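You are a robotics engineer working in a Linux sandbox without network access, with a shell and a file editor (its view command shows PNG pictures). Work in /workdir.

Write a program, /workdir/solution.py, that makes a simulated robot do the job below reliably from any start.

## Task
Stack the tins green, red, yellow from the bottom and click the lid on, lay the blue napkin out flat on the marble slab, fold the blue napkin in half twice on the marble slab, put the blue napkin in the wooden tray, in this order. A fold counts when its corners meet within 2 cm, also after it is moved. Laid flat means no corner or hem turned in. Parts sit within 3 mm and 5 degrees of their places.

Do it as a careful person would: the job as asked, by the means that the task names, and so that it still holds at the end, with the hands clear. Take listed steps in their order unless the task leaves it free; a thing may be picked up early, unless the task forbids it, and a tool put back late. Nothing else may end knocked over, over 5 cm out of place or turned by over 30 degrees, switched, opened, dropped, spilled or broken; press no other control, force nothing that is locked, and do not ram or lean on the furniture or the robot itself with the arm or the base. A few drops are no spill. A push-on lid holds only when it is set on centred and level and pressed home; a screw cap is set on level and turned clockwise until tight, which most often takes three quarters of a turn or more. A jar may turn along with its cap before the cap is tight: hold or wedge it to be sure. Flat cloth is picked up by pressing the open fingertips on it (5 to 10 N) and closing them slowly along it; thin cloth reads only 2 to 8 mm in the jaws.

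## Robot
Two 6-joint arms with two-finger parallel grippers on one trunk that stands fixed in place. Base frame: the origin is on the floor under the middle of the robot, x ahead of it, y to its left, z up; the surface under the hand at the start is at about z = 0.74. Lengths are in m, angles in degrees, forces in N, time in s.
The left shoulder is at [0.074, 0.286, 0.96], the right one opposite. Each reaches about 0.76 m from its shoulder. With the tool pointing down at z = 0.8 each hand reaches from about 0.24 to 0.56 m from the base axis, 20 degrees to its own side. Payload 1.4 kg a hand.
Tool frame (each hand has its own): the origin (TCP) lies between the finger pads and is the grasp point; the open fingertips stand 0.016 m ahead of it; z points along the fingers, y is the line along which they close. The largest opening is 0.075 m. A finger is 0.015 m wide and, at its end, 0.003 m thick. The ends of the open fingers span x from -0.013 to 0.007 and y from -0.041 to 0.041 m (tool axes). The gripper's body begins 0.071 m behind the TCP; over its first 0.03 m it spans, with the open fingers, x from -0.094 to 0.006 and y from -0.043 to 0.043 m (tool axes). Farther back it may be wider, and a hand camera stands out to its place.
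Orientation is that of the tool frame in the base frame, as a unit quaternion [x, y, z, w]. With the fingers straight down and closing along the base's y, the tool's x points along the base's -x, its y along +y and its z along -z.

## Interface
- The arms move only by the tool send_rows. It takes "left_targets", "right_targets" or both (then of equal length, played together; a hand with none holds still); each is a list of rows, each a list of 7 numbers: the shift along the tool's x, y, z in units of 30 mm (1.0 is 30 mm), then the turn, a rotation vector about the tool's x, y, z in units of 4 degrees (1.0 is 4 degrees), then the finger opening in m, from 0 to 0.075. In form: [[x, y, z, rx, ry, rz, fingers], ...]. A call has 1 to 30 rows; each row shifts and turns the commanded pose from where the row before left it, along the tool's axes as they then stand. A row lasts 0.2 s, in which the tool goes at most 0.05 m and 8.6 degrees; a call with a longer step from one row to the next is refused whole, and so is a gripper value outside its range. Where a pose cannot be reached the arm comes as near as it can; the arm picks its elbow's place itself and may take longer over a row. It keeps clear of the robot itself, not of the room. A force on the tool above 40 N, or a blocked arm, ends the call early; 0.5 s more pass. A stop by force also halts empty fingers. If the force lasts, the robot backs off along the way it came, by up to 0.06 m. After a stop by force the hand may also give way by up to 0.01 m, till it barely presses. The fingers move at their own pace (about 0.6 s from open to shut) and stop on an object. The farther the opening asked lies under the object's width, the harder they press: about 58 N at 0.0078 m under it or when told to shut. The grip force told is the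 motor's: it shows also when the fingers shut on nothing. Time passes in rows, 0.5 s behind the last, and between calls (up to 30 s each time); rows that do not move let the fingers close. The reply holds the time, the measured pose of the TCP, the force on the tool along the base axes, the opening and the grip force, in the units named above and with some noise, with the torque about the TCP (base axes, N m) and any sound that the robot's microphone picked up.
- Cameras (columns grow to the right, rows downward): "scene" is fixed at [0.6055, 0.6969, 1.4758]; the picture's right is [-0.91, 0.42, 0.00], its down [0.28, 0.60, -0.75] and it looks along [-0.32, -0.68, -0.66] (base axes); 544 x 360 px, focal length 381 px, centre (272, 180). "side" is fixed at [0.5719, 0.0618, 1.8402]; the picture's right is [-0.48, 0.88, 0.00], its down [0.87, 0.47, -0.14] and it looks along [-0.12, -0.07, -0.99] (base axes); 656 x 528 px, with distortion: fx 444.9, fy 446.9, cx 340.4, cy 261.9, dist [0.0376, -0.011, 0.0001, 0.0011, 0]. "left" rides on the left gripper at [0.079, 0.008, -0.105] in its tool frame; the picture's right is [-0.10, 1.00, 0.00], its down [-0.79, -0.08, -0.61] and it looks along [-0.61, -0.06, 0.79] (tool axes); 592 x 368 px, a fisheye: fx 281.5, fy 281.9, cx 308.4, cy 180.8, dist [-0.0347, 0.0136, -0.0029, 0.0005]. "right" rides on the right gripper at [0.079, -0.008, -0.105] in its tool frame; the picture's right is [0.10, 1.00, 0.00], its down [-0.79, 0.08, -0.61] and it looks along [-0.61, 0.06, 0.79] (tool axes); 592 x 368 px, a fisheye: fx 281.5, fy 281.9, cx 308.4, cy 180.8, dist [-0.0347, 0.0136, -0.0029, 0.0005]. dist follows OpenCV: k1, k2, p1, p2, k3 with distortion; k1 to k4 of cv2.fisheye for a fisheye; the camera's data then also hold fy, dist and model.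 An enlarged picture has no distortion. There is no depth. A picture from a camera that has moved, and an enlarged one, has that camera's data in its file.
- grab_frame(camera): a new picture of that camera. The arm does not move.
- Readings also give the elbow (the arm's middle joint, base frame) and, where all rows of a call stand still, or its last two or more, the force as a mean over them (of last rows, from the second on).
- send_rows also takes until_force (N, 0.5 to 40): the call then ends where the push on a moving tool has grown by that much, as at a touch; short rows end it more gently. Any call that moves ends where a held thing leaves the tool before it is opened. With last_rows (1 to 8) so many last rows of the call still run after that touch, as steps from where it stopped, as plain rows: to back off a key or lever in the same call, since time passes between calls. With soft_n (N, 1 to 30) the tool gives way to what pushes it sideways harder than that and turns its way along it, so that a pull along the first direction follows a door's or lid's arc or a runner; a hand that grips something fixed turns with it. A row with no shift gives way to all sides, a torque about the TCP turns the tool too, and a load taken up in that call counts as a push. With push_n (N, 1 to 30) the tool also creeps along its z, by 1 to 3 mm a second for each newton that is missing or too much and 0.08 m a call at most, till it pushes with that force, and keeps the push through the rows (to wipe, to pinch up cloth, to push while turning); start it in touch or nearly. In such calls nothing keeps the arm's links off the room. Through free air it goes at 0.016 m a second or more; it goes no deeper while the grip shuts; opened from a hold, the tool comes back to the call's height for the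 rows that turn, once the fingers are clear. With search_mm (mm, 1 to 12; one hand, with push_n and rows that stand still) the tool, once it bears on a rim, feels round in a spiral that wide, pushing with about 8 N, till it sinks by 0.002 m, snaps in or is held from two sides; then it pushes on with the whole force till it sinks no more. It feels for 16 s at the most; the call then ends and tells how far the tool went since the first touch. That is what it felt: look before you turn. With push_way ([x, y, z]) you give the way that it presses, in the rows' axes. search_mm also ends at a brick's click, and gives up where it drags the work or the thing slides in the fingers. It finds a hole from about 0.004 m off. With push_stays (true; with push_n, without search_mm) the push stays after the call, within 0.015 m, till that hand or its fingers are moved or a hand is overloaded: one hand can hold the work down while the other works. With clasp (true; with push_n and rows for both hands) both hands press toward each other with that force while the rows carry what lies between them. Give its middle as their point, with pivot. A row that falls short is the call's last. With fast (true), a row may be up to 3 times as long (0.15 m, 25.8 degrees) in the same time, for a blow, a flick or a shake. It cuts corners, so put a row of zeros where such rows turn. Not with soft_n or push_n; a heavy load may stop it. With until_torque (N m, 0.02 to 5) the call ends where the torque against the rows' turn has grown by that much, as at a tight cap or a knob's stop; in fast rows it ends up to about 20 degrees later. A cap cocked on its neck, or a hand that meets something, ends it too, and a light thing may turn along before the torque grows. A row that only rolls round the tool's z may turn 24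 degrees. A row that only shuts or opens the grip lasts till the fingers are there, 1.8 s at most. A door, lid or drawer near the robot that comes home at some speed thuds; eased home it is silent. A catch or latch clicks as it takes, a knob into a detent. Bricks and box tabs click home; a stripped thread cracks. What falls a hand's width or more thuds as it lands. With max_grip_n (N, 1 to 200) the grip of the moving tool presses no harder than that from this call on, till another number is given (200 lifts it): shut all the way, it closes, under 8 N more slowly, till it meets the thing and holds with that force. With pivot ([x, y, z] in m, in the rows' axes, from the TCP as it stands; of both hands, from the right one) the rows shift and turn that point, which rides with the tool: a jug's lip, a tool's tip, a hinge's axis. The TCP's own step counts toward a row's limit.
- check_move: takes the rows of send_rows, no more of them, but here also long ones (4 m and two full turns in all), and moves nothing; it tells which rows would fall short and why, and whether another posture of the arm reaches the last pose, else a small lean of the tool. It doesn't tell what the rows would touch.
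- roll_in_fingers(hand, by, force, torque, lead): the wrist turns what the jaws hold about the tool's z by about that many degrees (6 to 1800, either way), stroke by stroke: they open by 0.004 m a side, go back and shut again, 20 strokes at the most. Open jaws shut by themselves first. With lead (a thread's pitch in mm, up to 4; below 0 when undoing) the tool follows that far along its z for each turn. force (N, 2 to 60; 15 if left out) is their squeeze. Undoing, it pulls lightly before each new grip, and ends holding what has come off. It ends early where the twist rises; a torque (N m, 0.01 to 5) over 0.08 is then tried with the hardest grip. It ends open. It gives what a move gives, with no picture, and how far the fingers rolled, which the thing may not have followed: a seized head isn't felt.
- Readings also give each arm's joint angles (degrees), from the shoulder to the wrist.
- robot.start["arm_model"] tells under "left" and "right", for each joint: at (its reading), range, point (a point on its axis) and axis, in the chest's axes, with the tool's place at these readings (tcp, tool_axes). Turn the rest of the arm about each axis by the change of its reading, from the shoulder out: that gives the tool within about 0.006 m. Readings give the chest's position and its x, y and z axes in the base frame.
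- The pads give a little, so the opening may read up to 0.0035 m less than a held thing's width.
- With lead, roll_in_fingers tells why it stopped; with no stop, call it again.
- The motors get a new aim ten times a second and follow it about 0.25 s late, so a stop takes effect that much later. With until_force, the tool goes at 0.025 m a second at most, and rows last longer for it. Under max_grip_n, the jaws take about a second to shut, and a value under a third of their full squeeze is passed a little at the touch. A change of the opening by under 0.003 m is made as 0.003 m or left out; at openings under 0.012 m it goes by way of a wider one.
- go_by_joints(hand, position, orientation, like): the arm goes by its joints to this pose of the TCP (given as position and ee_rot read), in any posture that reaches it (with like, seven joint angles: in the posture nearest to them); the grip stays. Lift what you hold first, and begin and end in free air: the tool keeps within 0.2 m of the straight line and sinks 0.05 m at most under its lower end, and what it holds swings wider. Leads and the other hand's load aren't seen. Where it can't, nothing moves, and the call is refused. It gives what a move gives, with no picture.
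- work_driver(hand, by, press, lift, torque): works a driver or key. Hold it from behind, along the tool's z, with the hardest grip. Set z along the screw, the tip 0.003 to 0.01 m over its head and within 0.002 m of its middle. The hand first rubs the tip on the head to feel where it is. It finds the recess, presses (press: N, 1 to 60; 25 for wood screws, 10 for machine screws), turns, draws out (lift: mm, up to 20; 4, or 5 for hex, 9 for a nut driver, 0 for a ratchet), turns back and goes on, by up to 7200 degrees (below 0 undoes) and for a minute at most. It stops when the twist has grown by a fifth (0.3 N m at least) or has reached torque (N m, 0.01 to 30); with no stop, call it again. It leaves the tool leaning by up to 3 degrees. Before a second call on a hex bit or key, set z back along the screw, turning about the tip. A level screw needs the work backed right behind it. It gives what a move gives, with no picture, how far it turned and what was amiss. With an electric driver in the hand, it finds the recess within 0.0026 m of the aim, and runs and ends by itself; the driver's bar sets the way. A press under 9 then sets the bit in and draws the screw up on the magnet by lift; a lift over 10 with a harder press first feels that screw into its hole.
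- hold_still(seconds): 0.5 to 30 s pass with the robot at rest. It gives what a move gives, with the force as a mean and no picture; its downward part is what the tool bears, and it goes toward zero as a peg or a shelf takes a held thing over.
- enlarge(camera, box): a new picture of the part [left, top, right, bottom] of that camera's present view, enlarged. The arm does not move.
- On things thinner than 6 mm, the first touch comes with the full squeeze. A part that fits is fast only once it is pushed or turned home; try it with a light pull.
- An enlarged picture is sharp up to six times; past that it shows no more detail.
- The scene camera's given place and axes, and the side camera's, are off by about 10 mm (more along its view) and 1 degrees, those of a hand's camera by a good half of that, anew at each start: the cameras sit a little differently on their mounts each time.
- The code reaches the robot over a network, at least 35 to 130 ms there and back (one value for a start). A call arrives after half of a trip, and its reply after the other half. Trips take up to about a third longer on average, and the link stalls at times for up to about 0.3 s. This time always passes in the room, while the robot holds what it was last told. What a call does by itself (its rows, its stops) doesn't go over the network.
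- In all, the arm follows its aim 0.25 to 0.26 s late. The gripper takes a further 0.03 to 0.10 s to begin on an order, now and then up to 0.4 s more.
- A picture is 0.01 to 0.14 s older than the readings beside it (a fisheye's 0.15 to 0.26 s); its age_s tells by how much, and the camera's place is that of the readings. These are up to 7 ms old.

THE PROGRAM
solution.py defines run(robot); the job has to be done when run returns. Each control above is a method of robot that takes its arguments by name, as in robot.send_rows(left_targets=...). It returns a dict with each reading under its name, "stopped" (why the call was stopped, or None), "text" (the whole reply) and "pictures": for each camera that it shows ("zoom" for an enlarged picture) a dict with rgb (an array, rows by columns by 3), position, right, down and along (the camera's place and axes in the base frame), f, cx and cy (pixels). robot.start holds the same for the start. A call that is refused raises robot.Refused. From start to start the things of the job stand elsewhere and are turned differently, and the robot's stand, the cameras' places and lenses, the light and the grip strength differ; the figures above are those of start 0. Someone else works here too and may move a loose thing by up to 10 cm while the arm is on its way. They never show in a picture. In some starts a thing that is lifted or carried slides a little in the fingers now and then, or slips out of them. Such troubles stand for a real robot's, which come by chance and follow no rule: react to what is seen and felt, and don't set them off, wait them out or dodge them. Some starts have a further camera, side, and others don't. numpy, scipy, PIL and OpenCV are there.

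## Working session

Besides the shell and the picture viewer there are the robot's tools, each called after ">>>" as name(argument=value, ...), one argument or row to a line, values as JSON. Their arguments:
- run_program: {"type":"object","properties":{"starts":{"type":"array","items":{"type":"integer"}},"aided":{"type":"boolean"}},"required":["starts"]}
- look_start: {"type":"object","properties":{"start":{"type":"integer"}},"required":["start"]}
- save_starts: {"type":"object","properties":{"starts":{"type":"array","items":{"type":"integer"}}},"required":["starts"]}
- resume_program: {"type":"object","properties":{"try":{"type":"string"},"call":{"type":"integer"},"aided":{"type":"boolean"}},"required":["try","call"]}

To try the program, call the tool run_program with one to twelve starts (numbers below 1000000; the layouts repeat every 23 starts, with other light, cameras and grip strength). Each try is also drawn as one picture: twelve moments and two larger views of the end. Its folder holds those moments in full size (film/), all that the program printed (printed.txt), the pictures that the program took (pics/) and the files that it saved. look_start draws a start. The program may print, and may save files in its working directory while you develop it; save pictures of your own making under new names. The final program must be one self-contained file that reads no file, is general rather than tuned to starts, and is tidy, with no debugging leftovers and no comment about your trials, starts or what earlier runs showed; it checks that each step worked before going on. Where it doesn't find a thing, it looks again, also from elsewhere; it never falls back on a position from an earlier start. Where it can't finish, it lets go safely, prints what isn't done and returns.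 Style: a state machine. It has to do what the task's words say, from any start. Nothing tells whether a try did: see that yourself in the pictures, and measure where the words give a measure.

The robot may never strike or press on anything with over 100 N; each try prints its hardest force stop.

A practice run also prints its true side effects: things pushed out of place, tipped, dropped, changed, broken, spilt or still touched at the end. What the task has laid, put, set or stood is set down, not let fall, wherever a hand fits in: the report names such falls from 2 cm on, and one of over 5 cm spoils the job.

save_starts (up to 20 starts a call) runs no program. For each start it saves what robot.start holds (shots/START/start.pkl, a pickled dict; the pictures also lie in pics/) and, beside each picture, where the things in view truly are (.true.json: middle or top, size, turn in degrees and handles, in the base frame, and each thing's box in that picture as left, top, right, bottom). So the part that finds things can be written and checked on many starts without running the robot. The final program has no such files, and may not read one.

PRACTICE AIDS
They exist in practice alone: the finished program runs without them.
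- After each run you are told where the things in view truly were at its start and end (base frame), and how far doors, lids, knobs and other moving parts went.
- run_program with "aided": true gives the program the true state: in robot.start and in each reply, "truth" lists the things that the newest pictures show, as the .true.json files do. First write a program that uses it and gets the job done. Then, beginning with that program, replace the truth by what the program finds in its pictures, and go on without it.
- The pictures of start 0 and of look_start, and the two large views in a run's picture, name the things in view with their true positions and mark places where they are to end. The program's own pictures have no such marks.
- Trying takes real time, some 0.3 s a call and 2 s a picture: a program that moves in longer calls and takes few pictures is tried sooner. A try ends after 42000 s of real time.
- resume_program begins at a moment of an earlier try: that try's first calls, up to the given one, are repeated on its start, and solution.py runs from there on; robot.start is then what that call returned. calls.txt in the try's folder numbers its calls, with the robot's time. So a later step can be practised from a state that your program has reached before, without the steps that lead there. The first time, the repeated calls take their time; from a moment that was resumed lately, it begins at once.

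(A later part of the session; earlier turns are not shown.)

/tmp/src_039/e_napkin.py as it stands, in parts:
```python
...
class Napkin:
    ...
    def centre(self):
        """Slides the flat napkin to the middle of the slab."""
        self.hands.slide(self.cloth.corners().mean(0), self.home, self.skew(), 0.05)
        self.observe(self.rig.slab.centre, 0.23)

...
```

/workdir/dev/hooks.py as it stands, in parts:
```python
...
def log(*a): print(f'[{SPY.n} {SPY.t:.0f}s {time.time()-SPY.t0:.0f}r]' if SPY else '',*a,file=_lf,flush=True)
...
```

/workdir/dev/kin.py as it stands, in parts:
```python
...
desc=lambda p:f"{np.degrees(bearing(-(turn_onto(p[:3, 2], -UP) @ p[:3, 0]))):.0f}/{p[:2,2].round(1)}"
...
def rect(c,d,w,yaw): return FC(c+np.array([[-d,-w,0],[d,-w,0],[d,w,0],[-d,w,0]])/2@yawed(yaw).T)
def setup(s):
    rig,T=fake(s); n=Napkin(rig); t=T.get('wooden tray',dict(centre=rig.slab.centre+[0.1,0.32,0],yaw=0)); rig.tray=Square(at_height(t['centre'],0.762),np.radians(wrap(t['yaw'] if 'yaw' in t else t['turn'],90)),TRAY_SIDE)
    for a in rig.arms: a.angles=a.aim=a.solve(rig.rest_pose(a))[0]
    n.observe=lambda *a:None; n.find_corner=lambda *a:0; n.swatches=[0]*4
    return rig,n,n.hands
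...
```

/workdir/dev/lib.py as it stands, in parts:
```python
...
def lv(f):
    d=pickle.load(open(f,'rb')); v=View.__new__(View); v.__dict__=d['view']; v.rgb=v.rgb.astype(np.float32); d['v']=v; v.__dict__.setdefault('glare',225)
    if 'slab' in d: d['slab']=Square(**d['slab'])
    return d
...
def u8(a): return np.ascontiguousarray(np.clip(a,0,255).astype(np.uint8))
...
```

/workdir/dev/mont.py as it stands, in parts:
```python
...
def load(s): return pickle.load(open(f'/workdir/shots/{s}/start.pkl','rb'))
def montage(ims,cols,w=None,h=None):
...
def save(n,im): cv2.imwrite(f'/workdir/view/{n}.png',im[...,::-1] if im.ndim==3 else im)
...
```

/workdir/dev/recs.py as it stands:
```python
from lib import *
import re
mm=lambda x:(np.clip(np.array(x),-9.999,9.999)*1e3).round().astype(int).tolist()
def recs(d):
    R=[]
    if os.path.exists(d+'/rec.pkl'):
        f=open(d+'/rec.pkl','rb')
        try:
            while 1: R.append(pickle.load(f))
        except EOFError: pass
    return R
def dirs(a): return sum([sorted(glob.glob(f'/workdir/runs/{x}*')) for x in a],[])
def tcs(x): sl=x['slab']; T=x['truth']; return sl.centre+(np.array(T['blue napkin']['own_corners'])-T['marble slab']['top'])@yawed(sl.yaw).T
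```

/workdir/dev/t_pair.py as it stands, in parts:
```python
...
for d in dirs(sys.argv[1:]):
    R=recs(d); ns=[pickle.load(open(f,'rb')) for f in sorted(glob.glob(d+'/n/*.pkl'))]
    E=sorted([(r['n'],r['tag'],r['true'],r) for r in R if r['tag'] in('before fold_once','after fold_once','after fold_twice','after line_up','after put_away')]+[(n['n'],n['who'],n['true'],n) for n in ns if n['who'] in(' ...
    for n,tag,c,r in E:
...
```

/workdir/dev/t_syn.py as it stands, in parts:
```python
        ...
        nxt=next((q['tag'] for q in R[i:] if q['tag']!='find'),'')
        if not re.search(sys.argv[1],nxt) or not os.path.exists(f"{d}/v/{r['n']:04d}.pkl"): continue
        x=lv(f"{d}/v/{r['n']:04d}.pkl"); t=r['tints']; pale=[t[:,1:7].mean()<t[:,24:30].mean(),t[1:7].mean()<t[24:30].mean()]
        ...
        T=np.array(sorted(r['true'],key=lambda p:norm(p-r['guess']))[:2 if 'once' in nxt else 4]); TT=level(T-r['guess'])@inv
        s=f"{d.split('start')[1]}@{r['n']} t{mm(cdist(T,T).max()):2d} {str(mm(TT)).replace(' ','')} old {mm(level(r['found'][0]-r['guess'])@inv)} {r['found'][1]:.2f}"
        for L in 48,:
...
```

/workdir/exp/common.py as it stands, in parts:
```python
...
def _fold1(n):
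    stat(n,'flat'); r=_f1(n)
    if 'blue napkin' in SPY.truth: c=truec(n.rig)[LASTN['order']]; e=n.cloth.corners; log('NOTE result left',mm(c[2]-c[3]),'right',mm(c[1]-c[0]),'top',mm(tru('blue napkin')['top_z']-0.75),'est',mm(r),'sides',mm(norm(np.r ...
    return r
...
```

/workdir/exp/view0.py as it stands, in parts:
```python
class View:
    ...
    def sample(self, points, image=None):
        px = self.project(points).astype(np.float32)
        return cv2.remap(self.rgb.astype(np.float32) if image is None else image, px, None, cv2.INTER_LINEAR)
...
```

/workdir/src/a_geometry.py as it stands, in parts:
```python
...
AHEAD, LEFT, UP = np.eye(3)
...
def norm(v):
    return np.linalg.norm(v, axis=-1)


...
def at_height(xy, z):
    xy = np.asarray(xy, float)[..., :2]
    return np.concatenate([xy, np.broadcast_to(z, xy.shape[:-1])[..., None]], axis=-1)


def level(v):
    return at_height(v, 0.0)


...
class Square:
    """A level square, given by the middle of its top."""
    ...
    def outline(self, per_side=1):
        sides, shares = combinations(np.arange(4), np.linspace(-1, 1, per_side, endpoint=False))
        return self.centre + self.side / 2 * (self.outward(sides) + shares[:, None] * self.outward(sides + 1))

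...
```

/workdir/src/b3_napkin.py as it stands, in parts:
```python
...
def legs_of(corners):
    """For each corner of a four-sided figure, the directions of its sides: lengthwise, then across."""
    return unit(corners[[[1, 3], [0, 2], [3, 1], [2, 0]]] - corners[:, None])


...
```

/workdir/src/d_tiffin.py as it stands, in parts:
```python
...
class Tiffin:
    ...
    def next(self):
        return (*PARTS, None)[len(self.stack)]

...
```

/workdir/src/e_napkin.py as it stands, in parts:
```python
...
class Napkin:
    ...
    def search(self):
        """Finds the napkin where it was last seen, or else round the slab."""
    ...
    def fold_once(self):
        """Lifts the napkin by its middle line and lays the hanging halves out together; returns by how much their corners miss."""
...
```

```bash
cd /workdir; python - <<'EOF'
import glob,re
AB=dict(lay_flat='L',scrape='sc',sweep='sw',smooth='sm',slide_to_mat='sl',stretch='S',find_napkin='n')
for d in sorted(glob.glob('runs/224*')):
    o=''
    for l in open(d+'/log.txt'):
        m=re.search(r'seen \S+ \d+ share (\S+)',l)
        if m: sh=float(m[1])
        m=re.search(r'SHAPE (\S+) -> (\S+) sides (\[.*?\]) cg (\[.*?\]) eg (\d+) true (\[.*?\]) (\[.*?\]) (\S+)',l)
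        if m and m[1] in AB and sh>0.8:
            if m[1] in('lay_flat','stretch'): o+='\n'+d[14:]+'@'+l[1:].split()[0]
            o+=f" {AB[m[1]]}({round(sh*100)},{min(eval(m[3]))},c{max(eval(m[4]))},e{m[5]}|{min(eval(m[6]))})"+('F' if m[2]=='fold_once' else '')
        m=re.search(r'result left (\[.*?\]) right (\[.*?\])',l)
        if m: o+=' =>'+str([round(sum(x*x for x in eval(k))**.5) for k in m.groups()])
    print(o,end='')
EOF
```

```text
101@510 L(98,299,c3,e10|274) sc(99,301,c3,e10|286) sw(99,301,c3,e11|287) sc(101,296,c4,e9|290) sm(102,305,c4,e6|300) sm(102,305,c2,e5|302) sm(100,305,c2,e4|299) sm(103,309,c3,e3|302) sl(102,301,c3,e4|299)F =>[6, 6]
101@998 L(99,298,c16,e9|254) sc(103,308,c9,e13|304) sw(102,304,c12,e24|302) sc(101,293,c8,e7|301) sm(100,294,c15,e13|306) sw(100,295,c8,e10|305) sc(100,299,c5,e6|304) sm(101,304,c5,e8|301) sm(103,310,c7,e4|308)F n(98,293,c6,e5|289) sw(102,310,c4,e3|305) sl(101,306,c5,e4|308)F =>[2, 7]
102@368 L(92,290,c56,e39|219) sc(101,306,c6,e4|301)F =>[7, 6]
102@764 L(100,300,c7,e15|274) sc(102,309,c5,e7|296) sm(103,303,c5,e8|296)F =>[32, 8]
102@982 L(100,299,c9,e8|282) sc(103,305,c7,e7|285) sw(100,305,c9,e7|285) sc(100,302,c6,e7|285) sm(101,300,c6,e7|285) sm(103,302,c6,e7|284) sm(98,297,c11,e6|284) sm(97,298,c9,e5|283) sw(102,306,c7,e5|297) sc(101,308,c6,e5|302)F =>[17, 12]
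103@486 L(102,295,c7,e8|297) sc(102,302,c7,e7|302)F =>[7, 20]
103@752 L(101,301,c3,e7|290) sm(105,311,c5,e4|303) sm(105,312,c5,e3|304)F =>[21, 6]
103@1130 L(95,304,c51,e34|257) sc(93,292,c50,e33|251) sw(93,298,c45,e29|256) sc(99,305,c46,e29|254) sm(99,305,c46,e29|254) sw(98,289,c28,e12|253) sc(95,292,c42,e26|250) sw(95,304,c46,e30|243) n(95,299,c45,e27|243) sc(99,298,c38,e20|252) sw(99,303,c44,e26|253) sc(98,301,c47,e26|254) n(96,302,c48,e25|254) sw(95,300,c44,e27|251) sc(98,306,c45,e26|256) sw(98,301,c41,e24|250)
105@362 L(99,293,c4,e17|297) sc(104,310,c5,e4|309)F n(101,305,c6,e5|306)F n(100,297,c6,e4|299)F =>[7, 1]
105@832 L(100,303,c5,e6|304) sm(104,306,c5,e4|311) sm(106,313,c7,e5|310) sm(106,314,c7,e4|312) sl(105,314,c7,e5|310)F =>[4, 4]
105@1064 L(91,255,c6,e10|202) sc(100,297,c10,e10|261) sw(101,300,c11,e8|268) sc(101,307,c5,e11|305) sm(104,313,c5,e9|309)F n(100,305,c4,e7|301)F =>[1, 7]
105@1376 L(99,297,c2,e7|292) sc(100,300,c2,e7|295) sm(103,307,c2,e4|304)F =>[28, 8]
108@686 L(102,293,c6,e13|290) sc(103,297,c4,e12|296) sm(103,307,c2,e5|307)F =>[4, 11]
108@1075 L(90,267,c14,e10|236) sc(92,265,c12,e8|233) sw(93,269,c14,e10|239) sc(91,269,c15,e12|234) sm(91,271,c12,e12|236) sw(91,271,c14,e15|243) sc(91,266,c11,e10|235) sw(91,271,c14,e12|242)
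108@1271 L(91,264,c11,e10|236) sc(102,307,c12,e7|271) sw(101,306,c8,e7|297) sm(102,302,c6,e6|293) sm(103,307,c8,e6|295)F =>[6, 17]
109@508 L(101,301,c6,e9|297) sm(104,311,c6,e5|307)F =>[6, 16]
109@667 L(91,259,c17,e12|206) sc(91,276,c56,e36|211) sw(88,256,c41,e26|214) sc(103,307,c8,e6|306) sm(103,307,c8,e6|306) sw(103,308,c11,e7|305) sc(103,308,c9,e5|308) sw(102,307,c3,e6|302) sm(104,312,c5,e4|308) sm(105,312,c4,e4|311)F =>[6, 25]
109@961 L(95,285,c10,e8|254) sc(99,298,c10,e7|298) sw(100,297,c8,e7|299) sc(104,308,c7,e8|304) sm(104,308,c7,e8|304) sw(103,310,c8,e5|303) sc(102,305,c7,e5|302)F =>[13, 20]
109@1260 L(93,295,c65,e47|202) sc(93,284,c4,e8|271) sw(89,268,c4,e9|270) sc(98,298,c6,e8|286) sm(101,300,c5,e7|284) sm(102,309,c5,e9|297) sm(101,307,c3,e5|302)F n(100,306,c5,e7|294)F =>[32, 30]
110@360 S(85,267,c65,e49|187) sc(94,283,c41,e23|240) sw(93,280,c41,e23|236) sc(101,295,c6,e7|294) sm(103,303,c5,e7|294) sm(99,296,c6,e7|289) sw(99,295,c7,e7|285) sc(102,305,c6,e8|297)F =>[18, 7]
110@882 S(83,215,c20,e15|157)
110@909 L(95,293,c34,e16|248) sc(100,302,c5,e8|290) sm(101,305,c3,e6|297) sm(103,312,c4,e5|307) sl(102,307,c3,e4|305)F n(99,305,c3,e8|298) sw(100,305,c3,e5|300)F n(98,292,c3,e6|287) sc(99,291,c6,e8|282) sm(103,307,c3,e5|302)F n(98,286,c3,e4|281) sw(98,289,c2,e4|284) sc(101,299,c4,e6|290)F =>[7, 6]
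92@487 L(93,300,c63,e52|195) sc(98,292,c20,e16|273) sw(99,302,c11,e10|280) sc(96,273,c10,e11|259) sm(100,300,c7,e7|292) sw(100,299,c7,e7|288) sc(100,297,c7,e5|293) sw(99,287,c8,e7|281)
92@680 L(99,304,c7,e7|291) sc(100,302,c7,e6|290) sw(99,299,c7,e8|290) sc(96,273,c8,e12|261) sm(101,302,c8,e7|293) sw(101,296,c10,e9|293) sc(101,301,c10,e6|291) sw(100,295,c6,e9|291)
92@882 S(82,264,c87,e73|155)
92@910 L(102,298,c5,e8|287) sm(103,307,c10,e5|292) sc(96,261,c9,e11|245) sw(95,273,c23,e14|238) sc(96,285,c5,e10|274) sm(97,284,c8,e8|275) sw(96,279,c7,e11|274) sc(101,292,c5,e9|285) sw(100,278,c4,e8|271)
92@1119 L(101,298,c5,e8|283) sl(99,296,c4,e9|278) sc(100,298,c4,e9|286)F n(100,295,c5,e9|286) sw(99,292,c5,e8|285) sc(102,299,c2,e8|287)F =>[21, 10]
93@489 L(82,229,c9,e12|165)
93@633 L(89,266,c4,e8|218) sc(94,281,c4,e25|256) sw(93,288,c3,e8|259) sc(103,305,c4,e7|287) sm(102,299,c4,e6|287) sm(103,301,c7,e5|286) sm(103,301,c6,e6|286) sm(103,294,c2,e6|286) sm(104,304,c5,e5|286) sl(100,298,c8,e6|287) sw(100,300,c5,e4|294)F =>[15, 10]
96@472 L(99,298,c5,e10|301) sc(101,302,c5,e7|303) sm(102,308,c5,e5|308) sm(103,313,c5,e7|311) sl(102,310,c6,e5|308)F n(99,296,c4,e5|295) sw(98,299,c5,e5|296) sc(103,310,c4,e7|306)F =>[55, 7]
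96@870 L(97,291,c28,e10|253) sc(97,292,c36,e14|262) sw(97,292,c15,e13|259) sc(100,297,c5,e6|290) sm(102,295,c3,e5|304) sm(102,295,c3,e5|304) sw(103,301,c4,e4|295) sl(101,303,c5,e4|300)F =>[4, 8]
97@413 L(98,297,c8,e11|289) sc(102,303,c5,e7|301) sm(104,308,c3,e6|305) sl(102,307,c5,e4|305)F =>[5, 8]
97@1128 L(85,220,c9,e9|159)
97@1154 L(86,241,c11,e8|175) sc(95,260,c4,e13|217) sw(93,258,c4,e10|216) sc(98,288,c25,e19|233) sm(98,278,c7,e12|231) sw(96,285,c19,e19|225) sc(102,305,c5,e6|301) sm(102,311,c5,e8|305) sm(103,309,c5,e7|305)F =>[9, 7]
99@510 S(81,240,c16,e27|158)
99@537 L(98,297,c4,e9|290) sc(102,307,c6,e9|302) sm(104,313,c5,e6|307)F =>[6, 8]
99@836 L(92,278,c10,e16|233) sc(102,302,c7,e7|296)F =>[28, 20]
```

```bash
cd /workdir/dev; cat > t_mem.py <<'EOF'
from recs import *
for d in dirs(sys.argv[1:]):
    R=recs(d); ns=[pickle.load(open(f,'rb')) for f in sorted(glob.glob(d+'/n/*.pkl'))]
    for a,b in zip(R,R[1:]+[None]):
        if a['tag']=='before fold_once': bef=a
        if a['tag']!='after fold_once': continue
        o=cdist(bef['est'],bef['true']).argmin(1); H=[n for n in ns if n['n']<=bef['n']]; k=max(i for i,n in enumerate(H) if n['who'] in('lay_flat','stretch')); H=H[k:]
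        D=[]
        for n in H:
            c=n['true'][o]; s=norm(level(np.roll(c,-1,0)-c)); dg=norm(level(np.roll(c,2,0)-c))
            box=at_height(cv2.boxPoints(cv2.minAreaRect(n['outline'][:,:2].astype(np.float32))),0.75); D.append(cdist(level(c),level(box)).min(1))
        D=np.array(D); c=a['true'][o]; s=''
        c0=H[0]['true'][o]; pos=['nf'[int(p[0]>c0[:,0].mean())]+'rl'[int(p[1]>c0[:,1].mean())] for p in c0]
        for i in (1,0,2,3):
            j=np.argmin(np.diff(np.r_[D[:,i],D[-1,i]])); s+=f" {i}:{pos[i]} {mm(D[:,i].max()):3d}{H[min(j+1,len(H)-1)]['who'][:2] if D[:,i].max()>0.014 else '  '}>{mm(D[-1,i]):2d} z{mm(bef['true'][o][i,2]-0.75):2d}"
            if i==0: s+=f" R={str(mm(c[1]-c[0])).replace(' ',''):12s}|"
        print(f"{d.split('start')[1]:3s}@{a['n']:4d}",s,'L='+str(mm(c[2]-c[3])).replace(' ',''))
EOF
python t_mem.py 224
```

```text
101@ 759  1:fr  17sm> 5 z 5 0:nr  26sc>16 z11 R=[2,1,6]     | 2:fl  11  > 6 z 0 3:nl  20sm> 8 z 3 L=[-3,5,1]
101@1334  1:fl  20sc> 9 z 4 0:fr  12  > 1 z 1 R=[-1,2,7]    | 2:nl  61sc> 9 z 0 3:nr  19sm>13 z 0 L=[2,1,1]
102@ 439  1:fr  15sc>12 z 4 0:nr   7  > 6 z 0 R=[-2,5,3]    | 2:fl  13  > 7 z 0 3:nl 116sc> 4 z 0 L=[5,-5,0]
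102@ 882  1:fr   8  > 7 z 0 0:nr  19sc> 2 z 0 R=[2,7,2]     | 2:fl  28sm>26 z15 3:nl  36sc> 8 z 0 L=[-31,7,6]
102@1261  1:fr  10  > 5 z 0 0:nr  21sw> 7 z 0 R=[-7,-10,-2] | 2:fl  42sw>16 z 8 3:nl  15sw> 4 z 0 L=[0,-8,15]
103@ 562  1:fr  19sc>19 z13 0:nr  11  > 8 z 1 R=[-4,13,14]  | 2:fl   6  > 6 z 4 3:nl   7  > 6 z 1 L=[4,1,6]
103@ 847  1:fr  12  > 5 z 3 0:nr  23sm>14 z 1 R=[4,-3,4]    | 2:fl  24sm> 9 z 9 3:nl   9  > 6 z 1 L=[-20,7,2]
105@ 520  1:fr  11  >10 z 1 0:nr  13  > 7 z 3 R=[1,-1,0]    | 2:fl  12  >12 z 1 3:nl   9  > 5 z 3 L=[2,7,0]
105@ 986  1:fr  12  >10 z 1 0:nr  11  > 8 z 1 R=[3,-2,0]    | 2:fl  13  >12 z 6 3:nl   7  > 2 z 1 L=[0,-3,3]
105@1244  1:fr  18sm>10 z 2 0:nr 105sc> 9 z 1 R=[7,1,-1]    | 2:fl  15sm> 7 z 1 3:nl  11  > 7 z 1 L=[1,0,0]
105@1477  1:fr  11  >10 z 4 0:nr   9  > 6 z 4 R=[1,6,5]     | 2:fl  25sm>12 z 6 3:nl   3  > 3 z 1 L=[-28,-3,3]
108@ 811  1:fr  14sm>10 z 9 0:nr  15sc> 4 z 5 R=[-2,-2,11]  | 2:fl  15sm> 9 z 0 3:nl  19sm> 8 z 2 L=[4,-1,0]
108@1424  1:fr  50sw>15 z11 0:nr   8  > 8 z 8 R=[1,3,17]    | 2:fl  13  > 8 z 0 3:nl  63sc> 5 z 0 L=[4,-4,0]
109@ 587  1:fr  13  > 8 z 0 0:nr   9  > 9 z13 R=[-16,-3,1]  | 2:fl  16sm>16 z 0 3:nl  14  > 6 z 1 L=[-5,-4,0]
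109@ 891  1:fr  13  > 6 z 0 0:nr  34sc> 4 z 0 R=[-23,-6,-8] | 2:fl  17sc>11 z 0 3:nl 131sc> 4 z 0 L=[2,-6,0]
109@1127  1:fr  10  >10 z 0 0:nr  11  > 5 z 2 R=[19,1,-6]   | 2:fl  18sc>15 z 0 3:nl  66sc>12 z 0 L=[10,9,-1]
109@1500  1:fr  26sm>15 z 9 0:nr  37sc> 4 z 0 R=[-29,-2,7]  | 2:fl  20sm>13 z 8 3:nl 111sc>14 z13 L=[19,12,23]
110@ 572  1:fr  52sc> 8 z 0 0:nr  75sc> 3 z 0 R=[1,7,0]     | 2:fl 194sc>18 z13 3:fl  22sc> 8 z 0 L=[-11,5,14]
110@1284  1:fr  23sm>10 z 7 0:nr  96sc> 3 z 0 R=[2,5,3]     | 2:fl  25sw>14 z 9 3:nl  18sm>18 z 0 L=[-7,1,2]
92 @1299  1:fr  15sc>15 z 3 0:nr  13  >13 z 1 R=[9,-1,-5]   | 2:fl  39sl>32 z 1 3:nl  16sl>13 z 2 L=[-10,-18,-2]
93 @ 921  1:fr  12  > 5 z 4 0:nr  61sc> 3 z 1 R=[8,-5,4]    | 2:fl  47sw>30 z16 3:nl  17sl> 7 z 1 L=[-2,-8,12]
96 @ 705  1:fr  24sm>15 z 0 0:nr  12  > 7 z 0 R=[-4,-5,-2]  | 2:fl  14sm> 7 z 2 3:nl   9  > 4 z 0 L=[54,-7,-9]
96 @1051  1:fr  11  >10 z 0 0:nr  77sc> 7 z 7 R=[5,4,4]     | 2:fl  41sm>17 z 8 3:nl   9  > 7 z 0 L=[1,-2,3]
97 @ 530  1:fr  15sc>13 z 3 0:nr   9  > 5 z 1 R=[-5,6,3]    | 2:fl   9  > 4 z 1 3:nl  24sc> 9 z 1 L=[2,4,1]
97 @1390  1:fl  22sc>10 z 3 0:fr   8  > 4 z 3 R=[-2,6,4]    | 2:nl 131sc> 9 z 3 3:nr  17sc> 7 z 1 L=[3,-3,8]
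99 @ 637  1:fr  11  > 9 z 2 0:nr  22sc> 7 z 2 R=[7,3,2]     | 2:fl  14  > 9 z 5 3:nl  10  > 7 z 2 L=[2,0,6]
99 @ 913  1:fr  33sc>19 z 2 0:nr  52sc> 6 z 2 R=[-2,19,-4]  | 2:fl  26sc>26 z21 3:nl   7  > 4 z 6 L=[-24,5,14]
```

```bash
cd /workdir/dev; cat > t_bad.py <<'EOF'
from recs import *
ims=[]
for d in dirs(sys.argv[1:]):
    R=recs(d); ns=sorted(glob.glob(d+'/n/*.pkl'))
    for i,r in enumerate(R):
        if r['tag']=='before fold_once': bef=r; k=0
        if r['tag']!='find' or 'once' not in next(q['tag'] for q in R[i:] if q['tag']!='find'): continue
        k+=1; o=cdist(bef['est'],bef['true']).argmin(1); T=r['true'][o][[1,0] if k==1 else [2,3]]
        if norm(T[0]-T[1])<0.0145: continue
        x=lv(f"{d}/v/{r['n']:04d}.pkl"); g=np.arange(-15,65,0.4)/1000; L=r['legs']; im=u8(x['v'].sample(r['guess']+np.dstack(np.meshgrid(g,g))@L)*1.2); inv=np.linalg.pinv(L)
        for p,col in zip(T,[(255,0,0),(0,255,0)]): cv2.circle(im,tuple(((level(p-r['guess'])@inv*1e3+15)*2.5).astype(int).tolist()),2,col,-1)
        n=pickle.load(open([f for f in ns if int(f[-8:-4])<=bef['n']][-1],'rb')); I=cv2.imdecode(n['im'],1); L=legs_of(bef['est'])[k]; P=bef['est'][k]+np.dstack(np.meshgrid(g,g))@L
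        im0=u8(cv2.remap(I,((P-n['centre'])[...,:2]*1e3+300).astype(np.float32),None,cv2.INTER_CUBIC)*1.2)
        cv2.circle(im0,tuple(((level(bef['true'][o][k]-bef['est'][k])@np.linalg.pinv(L)*1e3+15)*2.5).astype(int).tolist()),2,(255,0,0),-1)
        cv2.putText(im0,f"{d.split('start')[1]}@{r['n']}",(1,11),0,0.45,(120,0,0),1); ims+=[im0,im]
save('v',montage(ims,8))
EOF
python t_bad.py 224
```

```text
(no output)
```

View /workdir/view/v.png

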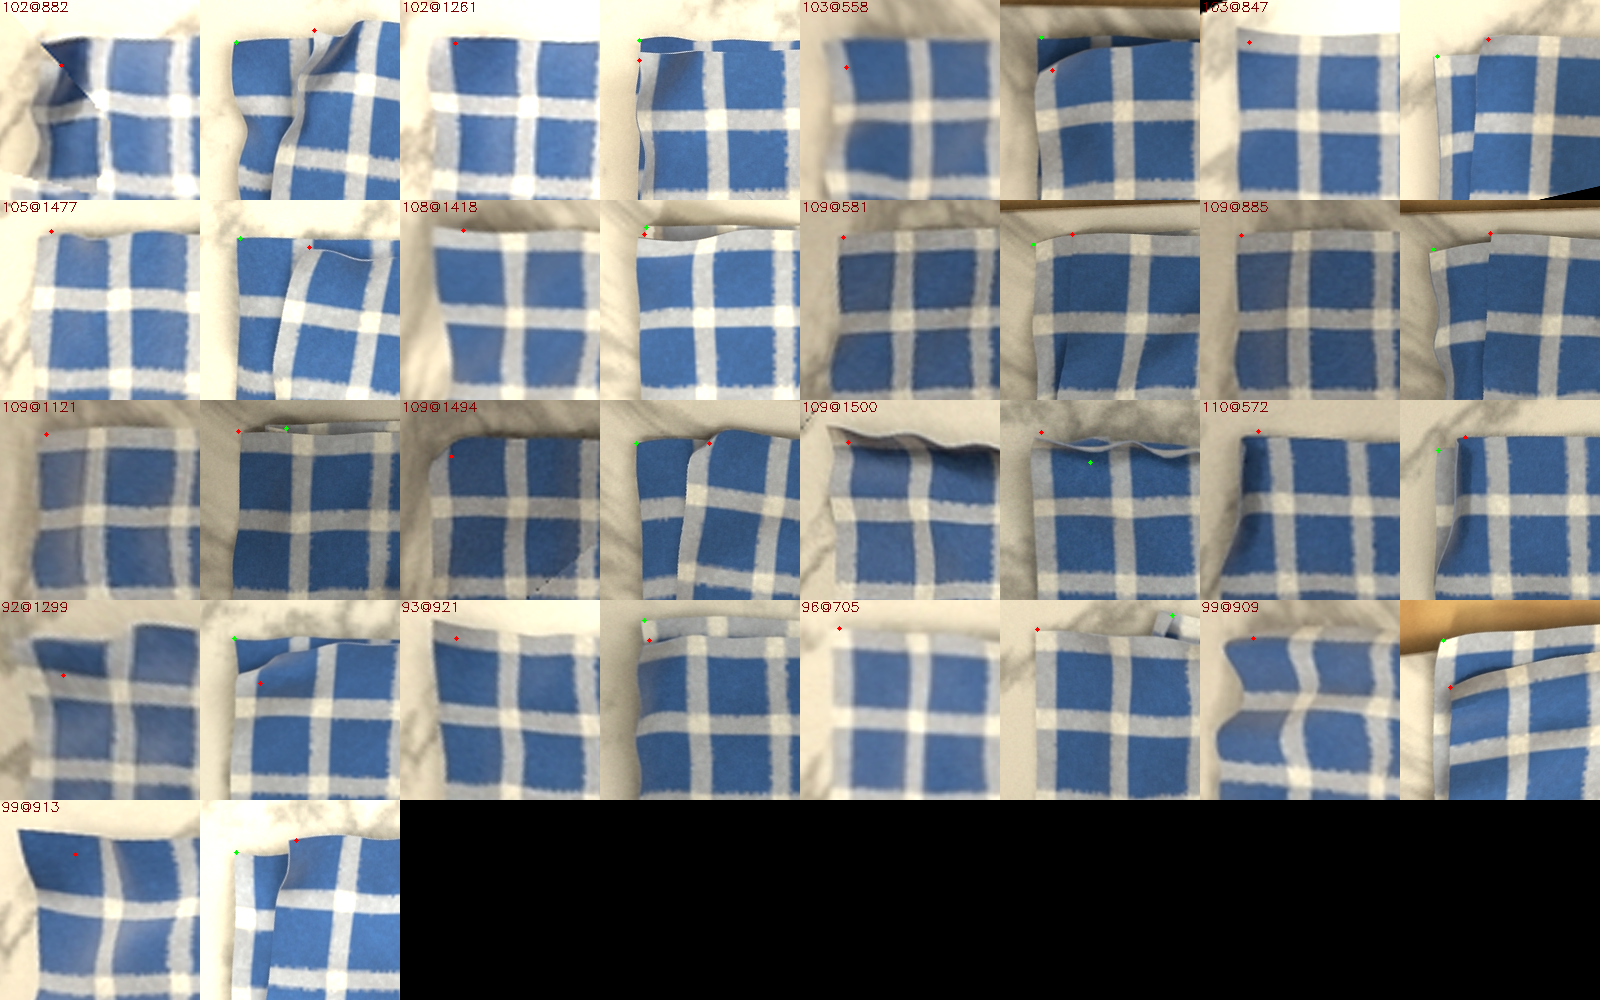

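```bash
cd /workdir/dev; cat > t_asym.py <<'EOF'
from recs import *
ims=[]
for d in dirs(sys.argv[1:]):
    R=recs(d)
    for i,r in enumerate(R):
        if r['tag']=='before fold_once': bef=r; pin=R[i+1] if i+1<len(R) else None
        if r['tag']!='after fold_once': continue
        o=cdist(bef['est'],bef['true']).argmin(1); c=r['true'][o]; p=pin['true'][o]; b=bef['true'][o]
        for k,h,(f,n) in (2,'left',(2,3)),(4,'right',(1,0)):
            x=lv(f"{d}/v/{pin['n']+k:04d}.pkl"); tip=x['hand'][:3,3]; e=(c[f]-c[n])[0]; inw=-LEFT if h=='left' else LEFT
            P=at_height(tip,x['slab'].centre[2]+0.002)+np.dstack(np.meshgrid(np.arange(-50,50,0.5),np.arange(-20,50,0.5)))/1000@[AHEAD,inw]
            im=u8(x['v'].sample(P)*1.5); cv2.putText(im,f"{d.split('start')[1]}@{pin['n']}{h[0]} e{mm(e)} p{mm((p[f]+p[n]-2*tip)[0])} b{mm((b[f]+b[n]-2*tip)[0])} {x['opening']*1e3:.1f}",(1,11),0,0.38,(255,0,0),1); ims.append((e,im))
ims.sort(key=lambda t:t[0]); save('v',montage([i for _,i in ims],8))
EOF
python t_asym.py 224
```

```text
(no output)
```

View /workdir/view/v.png

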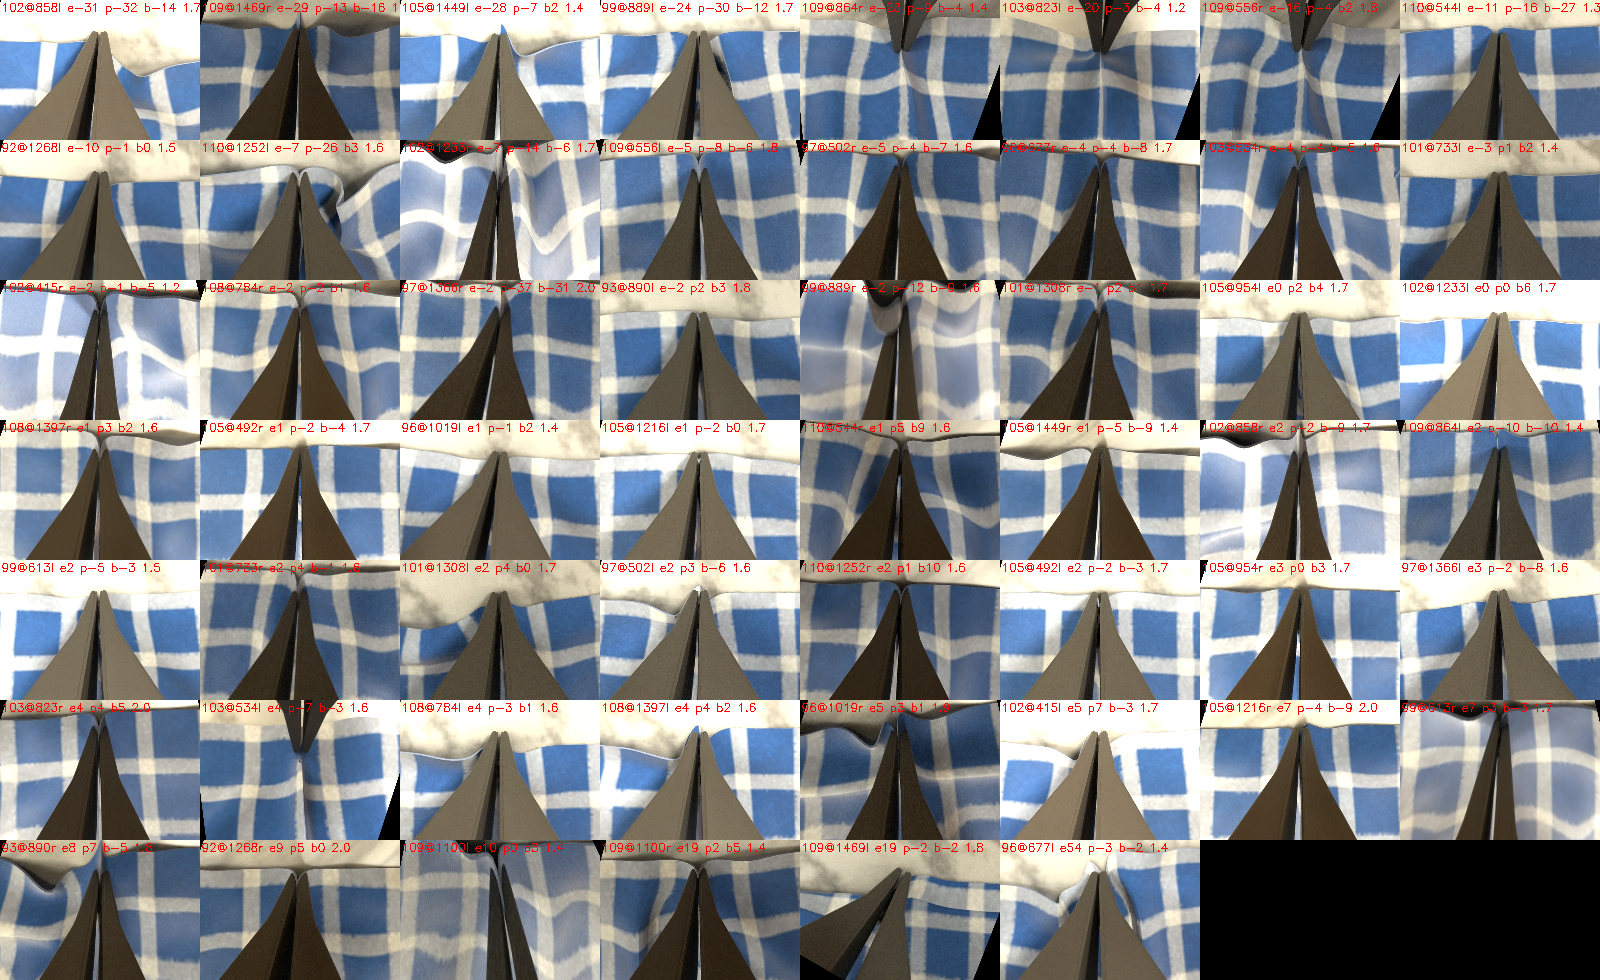

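```bash
cd /workdir/dev; cat > t_f1.py <<'EOF'
from kin import *
for s in map(int,sys.argv[1:]):
    rig,n,h=setup(s); n.cloth=c=rect(n.mat,0.31,0.31,0); c.views=[]; c.hem_tint=lambda w:w[0]; c.outline=Square(n.mat,0,0.31).outline(60)
    lib.Swatch=lambda *a:0; lib.nearest_stripe=lambda *a:np.zeros(3); rig.snapshot=lambda *a:0; rig.wait=lambda *a:0; n.mismatch=lambda *a:0
    pc=h.plan_carry
    def p(*a):
        r=pc(*a)
        for arm,q in r.items(): print('  ',arm.name[0],desc(arm.pose),'>',*[desc(x) for x in q[[len(q)//3,2*len(q)//3,-1]]])
        return r
    h.plan_carry=p; print(s,rig.slab.centre[:2]); n.fold_once()
EOF
python t_f1.py 17 11 13 4 16 2>&1 | tr -s ' ' | tail -30; python - <<'EOF'
import pickle,numpy as np
for s in range(0,23,2):
    st=pickle.load(open(f'/workdir/shots/{s}/start.pkl','rb')); p=st['pictures']['scene']; print(s,np.round(p['position'],2),round(p['f']),p.get('model'),end=' | ')
EOF
grep -n "STATE -> fold_once" ../runs/224_start109/log.txt ../runs/224_start103/log.txt ../runs/224_start102/log.txt
```

```text
17 [ 0.51 -0.11]
 l -105/[-0. 0.1] > -97/[0.2 0.2] -102/[0.4 0.1] -103/[ 0.6 -0.1]
 r 90/[-0.1 0. ] > 90/[-0.1 0. ] 96/[ 0.2 -0.1] 90/[0.4 0. ]
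 l -103/[ 0.6 -0.1] > -94/[0.7 0.1] -99/[0.7 0.1] -103/[ 0.7 -0. ]
 r 90/[0.4 0. ] > 90/[0.5 0. ] 90/[0.5 0. ] 90/[0.5 0. ]
11 [0.36 0.24]
 l 90/[-0. 0.] > 90/[0.2 0. ] 90/[0.2 0. ] 91/[0.2 0.1]
 r 90/[-0. 0.1] > 90/[0.2 0.1] 99/[0.4 0.2] 101/[0.6 0.3]
 l 91/[0.2 0.1] > 91/[0.3 0.1] 91/[0.3 0.1] 90/[0.1 0.1]
 r 101/[0.6 0.3] > 92/[0.7 0.1] 95/[0.5 0.1] 107/[0.5 0.1]
13 [0.46 0.04]
 l -90/[-0. 0.2] > -90/[-0. 0.2] -89/[0.2 0.2] -88/[0.4 0.2]
 r 90/[-0.1 0.1] > 90/[-0.1 0.1] 82/[-0. 0.4] 85/[0.2 0.3]
 l -88/[0.4 0.2] > -85/[0.5 0.3] -87/[0.5 0.2] -87/[0.5 0.2]
 r 85/[0.2 0.3] > 85/[0.3 0.2] 87/[0.5 0.2] 86/[0.5 0.3]
4 [0.36 0.14]
 l -90/[-0. 0.2] > -90/[-0. 0.2] -82/[0.2 0.2] -96/[0.2 0.1]
 r 90/[-0. 0.1] > 90/[-0. 0.1] 91/[0.2 0.2] 92/[0.4 0.2]
 l -96/[0.2 0.1] > -95/[0.3 0.1] -96/[0.3 0.2] -90/[0.3 0.2]
 r 92/[0.4 0.2] > 84/[0.5 0. ] 91/[0.5 0.1] 91/[0.5 0.1]
16 [ 0.51 -0.01]
 l -90/[-0. 0.3] > -87/[0.2 0.4] -104/[0.2 0.2] -104/[0.4 0. ]
 r 90/[-0.1 0.2] > 82/[-0. 0.3] 91/[0.2 0.3] 94/[0.4 0.3]
 l -104/[0.4 0. ] > -95/[0.5 0.2] -103/[0.6 0.2] -104/[0.5 0.1]
 r 94/[0.4 0.3] > 95/[0.5 0.3] 95/[0.5 0.3] 95/[0.5 0.3]
0 [0.61 0.7  1.48] 381 None | 2 [0.69 0.52 1.55] 399 None | 4 [ 0.49 -0.64  1.37] 389 None | 6 [0.7  0.48 1.64] 397 None | 8 [0.73 0.75 1.54] 343 None | 10 [0.6  0.75 1.68] 323 None | 12 [0.69 0.98 1.45] 368 None | 14 [0.43 0.79 1.43] 368 None | 16 [0.82 0.48 1.58] 396 None | 18 [0.64 0.61 1.55] 373 None | 20 [0.5  0.66 1.61] 346 None | 22 [-0.34 -0.78  1.71] 494 None | ../runs/224_start109/log.txt:94:[535 749s 1493r] STATE -> fold_once
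../runs/224_start109/log.txt:161:[840 1255s 2289r] STATE -> fold_once
../runs/224_start109/log.txt:214:[1074 1624s 2946r] STATE -> fold_once
../runs/224_start109/log.txt:298:[1401 2135s 3920r] STATE -> fold_once
../runs/224_start109/log.txt:314:[1446 2194s 4075r] STATE -> fold_once
../runs/224_start103/log.txt:90:[512 756s 1608r] STATE -> fold_once
../runs/224_start103/log.txt:164:[801 1210s 2451r] STATE -> fold_once
../runs/224_start102/log.txt:69:[394 512s 1004r] STATE -> fold_once
../runs/224_start102/log.txt:177:[817 1247s 2426r] STATE -> fold_once
../runs/224_start102/log.txt:254:[1200 1885s 3499r] STATE -> fold_once
```

```bash
cd /workdir; for d in runs/224*; do grep -E "release at|NOTE result| shut " $d/log.txt | grep -B2 "NOTE result" | grep -v '^--' | sed -E 's/^\[([0-9]+) [^]]*\]//; s/top.*//; s/NOTE result//' | tr -d ' ' | paste - - - | sed "s/^/${d#runs\/224_start} /"; done; cd dev; cat > t_half.py <<'EOF'
from recs import *
ims=[]
for d in dirs(sys.argv[1:]):
    R=recs(d); ns=sorted(glob.glob(d+'/n/*.pkl'))
    for i,r in enumerate(R):
        if r['tag']=='before fold_once': bef=r
        if r['tag']!='after fold_once': continue
        o=cdist(bef['est'],bef['true']).argmin(1); c=r['true'][o]; e=[(c[1]-c[0])[0],(c[2]-c[3])[0]]
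        if np.abs(e).max()<0.015: continue
        n=pickle.load(open([f for f in ns if int(f[-8:-4])<=r['n']][-1],'rb')); I=cv2.imdecode(n['im'],1); im=cv2.resize(u8(I[120:480,195:405]*1.2),None,fx=1.5,fy=1.5,interpolation=cv2.INTER_CUBIC)
        cv2.putText(im,f"{d.split('start')[1]}@{r['n']} {mm(e)}",(1,13),0,0.55,(220,0,0),1); ims.append(im)
save('v',montage(ims,5))
EOF
python t_half.py 224
```

```text
101 shut[1.4,1.6]	releaseat[1.4,1.6]	left[-3,5,1]right[2,1,6]
101 shut[1.7,1.7]	releaseat[1.6,1.6]	left[2,1,1]right[-1,2,7]
102 shut[1.7,1.2]	releaseat[1.7,0.9]	left[5,-5,0]right[-2,5,3]
102 shut[1.7,1.7]	releaseat[1.7,1.7]	left[-31,7,6]right[2,7,2]
102 shut[1.7,1.7]	releaseat[1.7,1.7]	left[0,-8,15]right[-7,-10,-2]
103 shut[1.6,1.6]	releaseat[1.6,1.6]	left[4,1,6]right[-4,13,14]
103 shut[1.2,2.0]	releaseat[1.2,2.0]	left[-20,7,2]right[4,-3,4]
105 shut[1.7,1.7]	releaseat[2.0,1.7]	left[2,7,0]right[1,-1,0]
105 shut[1.7,1.7]	releaseat[1.7,1.7]	left[0,-3,3]right[3,-2,0]
105 shut[1.7,2.0]	releaseat[1.7,2.0]	left[1,0,0]right[7,1,-1]
105 shut[1.4,1.4]	releaseat[1.1,1.1]	left[-28,-3,3]right[1,6,5]
108 shut[1.6,1.6]	releaseat[1.6,1.5]	left[4,-1,0]right[-2,-2,11]
108 shut[1.6,1.6]	releaseat[1.6,1.6]	left[4,-4,0]right[1,3,17]
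109 shut[1.8,1.8]	releaseat[1.8,1.8]	left[-5,-4,0]right[-16,-3,1]
109 shut[1.4,1.4]	releaseat[1.4,1.4]	left[2,-6,0]right[-23,-6,-8]
109 shut[1.4,1.4]	releaseat[1.4,1.4]	left[10,9,-1]right[19,1,-6]
109 shut[1.8,1.1]	releaseat[1.8,1.1]	left[19,12,23]right[-29,-2,7]
110 shut[1.3,1.6]	releaseat[1.3,1.6]	left[-11,5,14]right[1,7,0]
110 shut[1.6,1.6]	releaseat[1.6,1.6]	left[-7,1,2]right[2,5,3]
92 shut[1.5,2.0]	releaseat[1.5,2.0]	left[-10,-18,-2]right[9,-1,-5]
93 shut[1.8,1.8]	releaseat[1.8,1.8]	left[-2,-8,12]right[8,-5,4]
96 shut[1.4,1.7]	releaseat[1.4,1.7]	left[54,-7,-9]right[-4,-5,-2]
96 shut[1.4,1.9]	releaseat[1.4,1.9]	left[1,-2,3]right[5,4,4]
97 shut[1.6,1.6]	releaseat[1.6,1.6]	left[2,4,1]right[-5,6,3]
97 shut[1.6,2.0]	releaseat[1.6,2.0]	left[3,-3,8]right[-2,6,4]
99 shut[1.5,1.7]	releaseat[1.5,1.7]	left[2,0,6]right[7,3,2]
99 shut[1.7,1.6]	releaseat[1.6,1.5]	left[-24,5,14]right[-2,19,-4]
```

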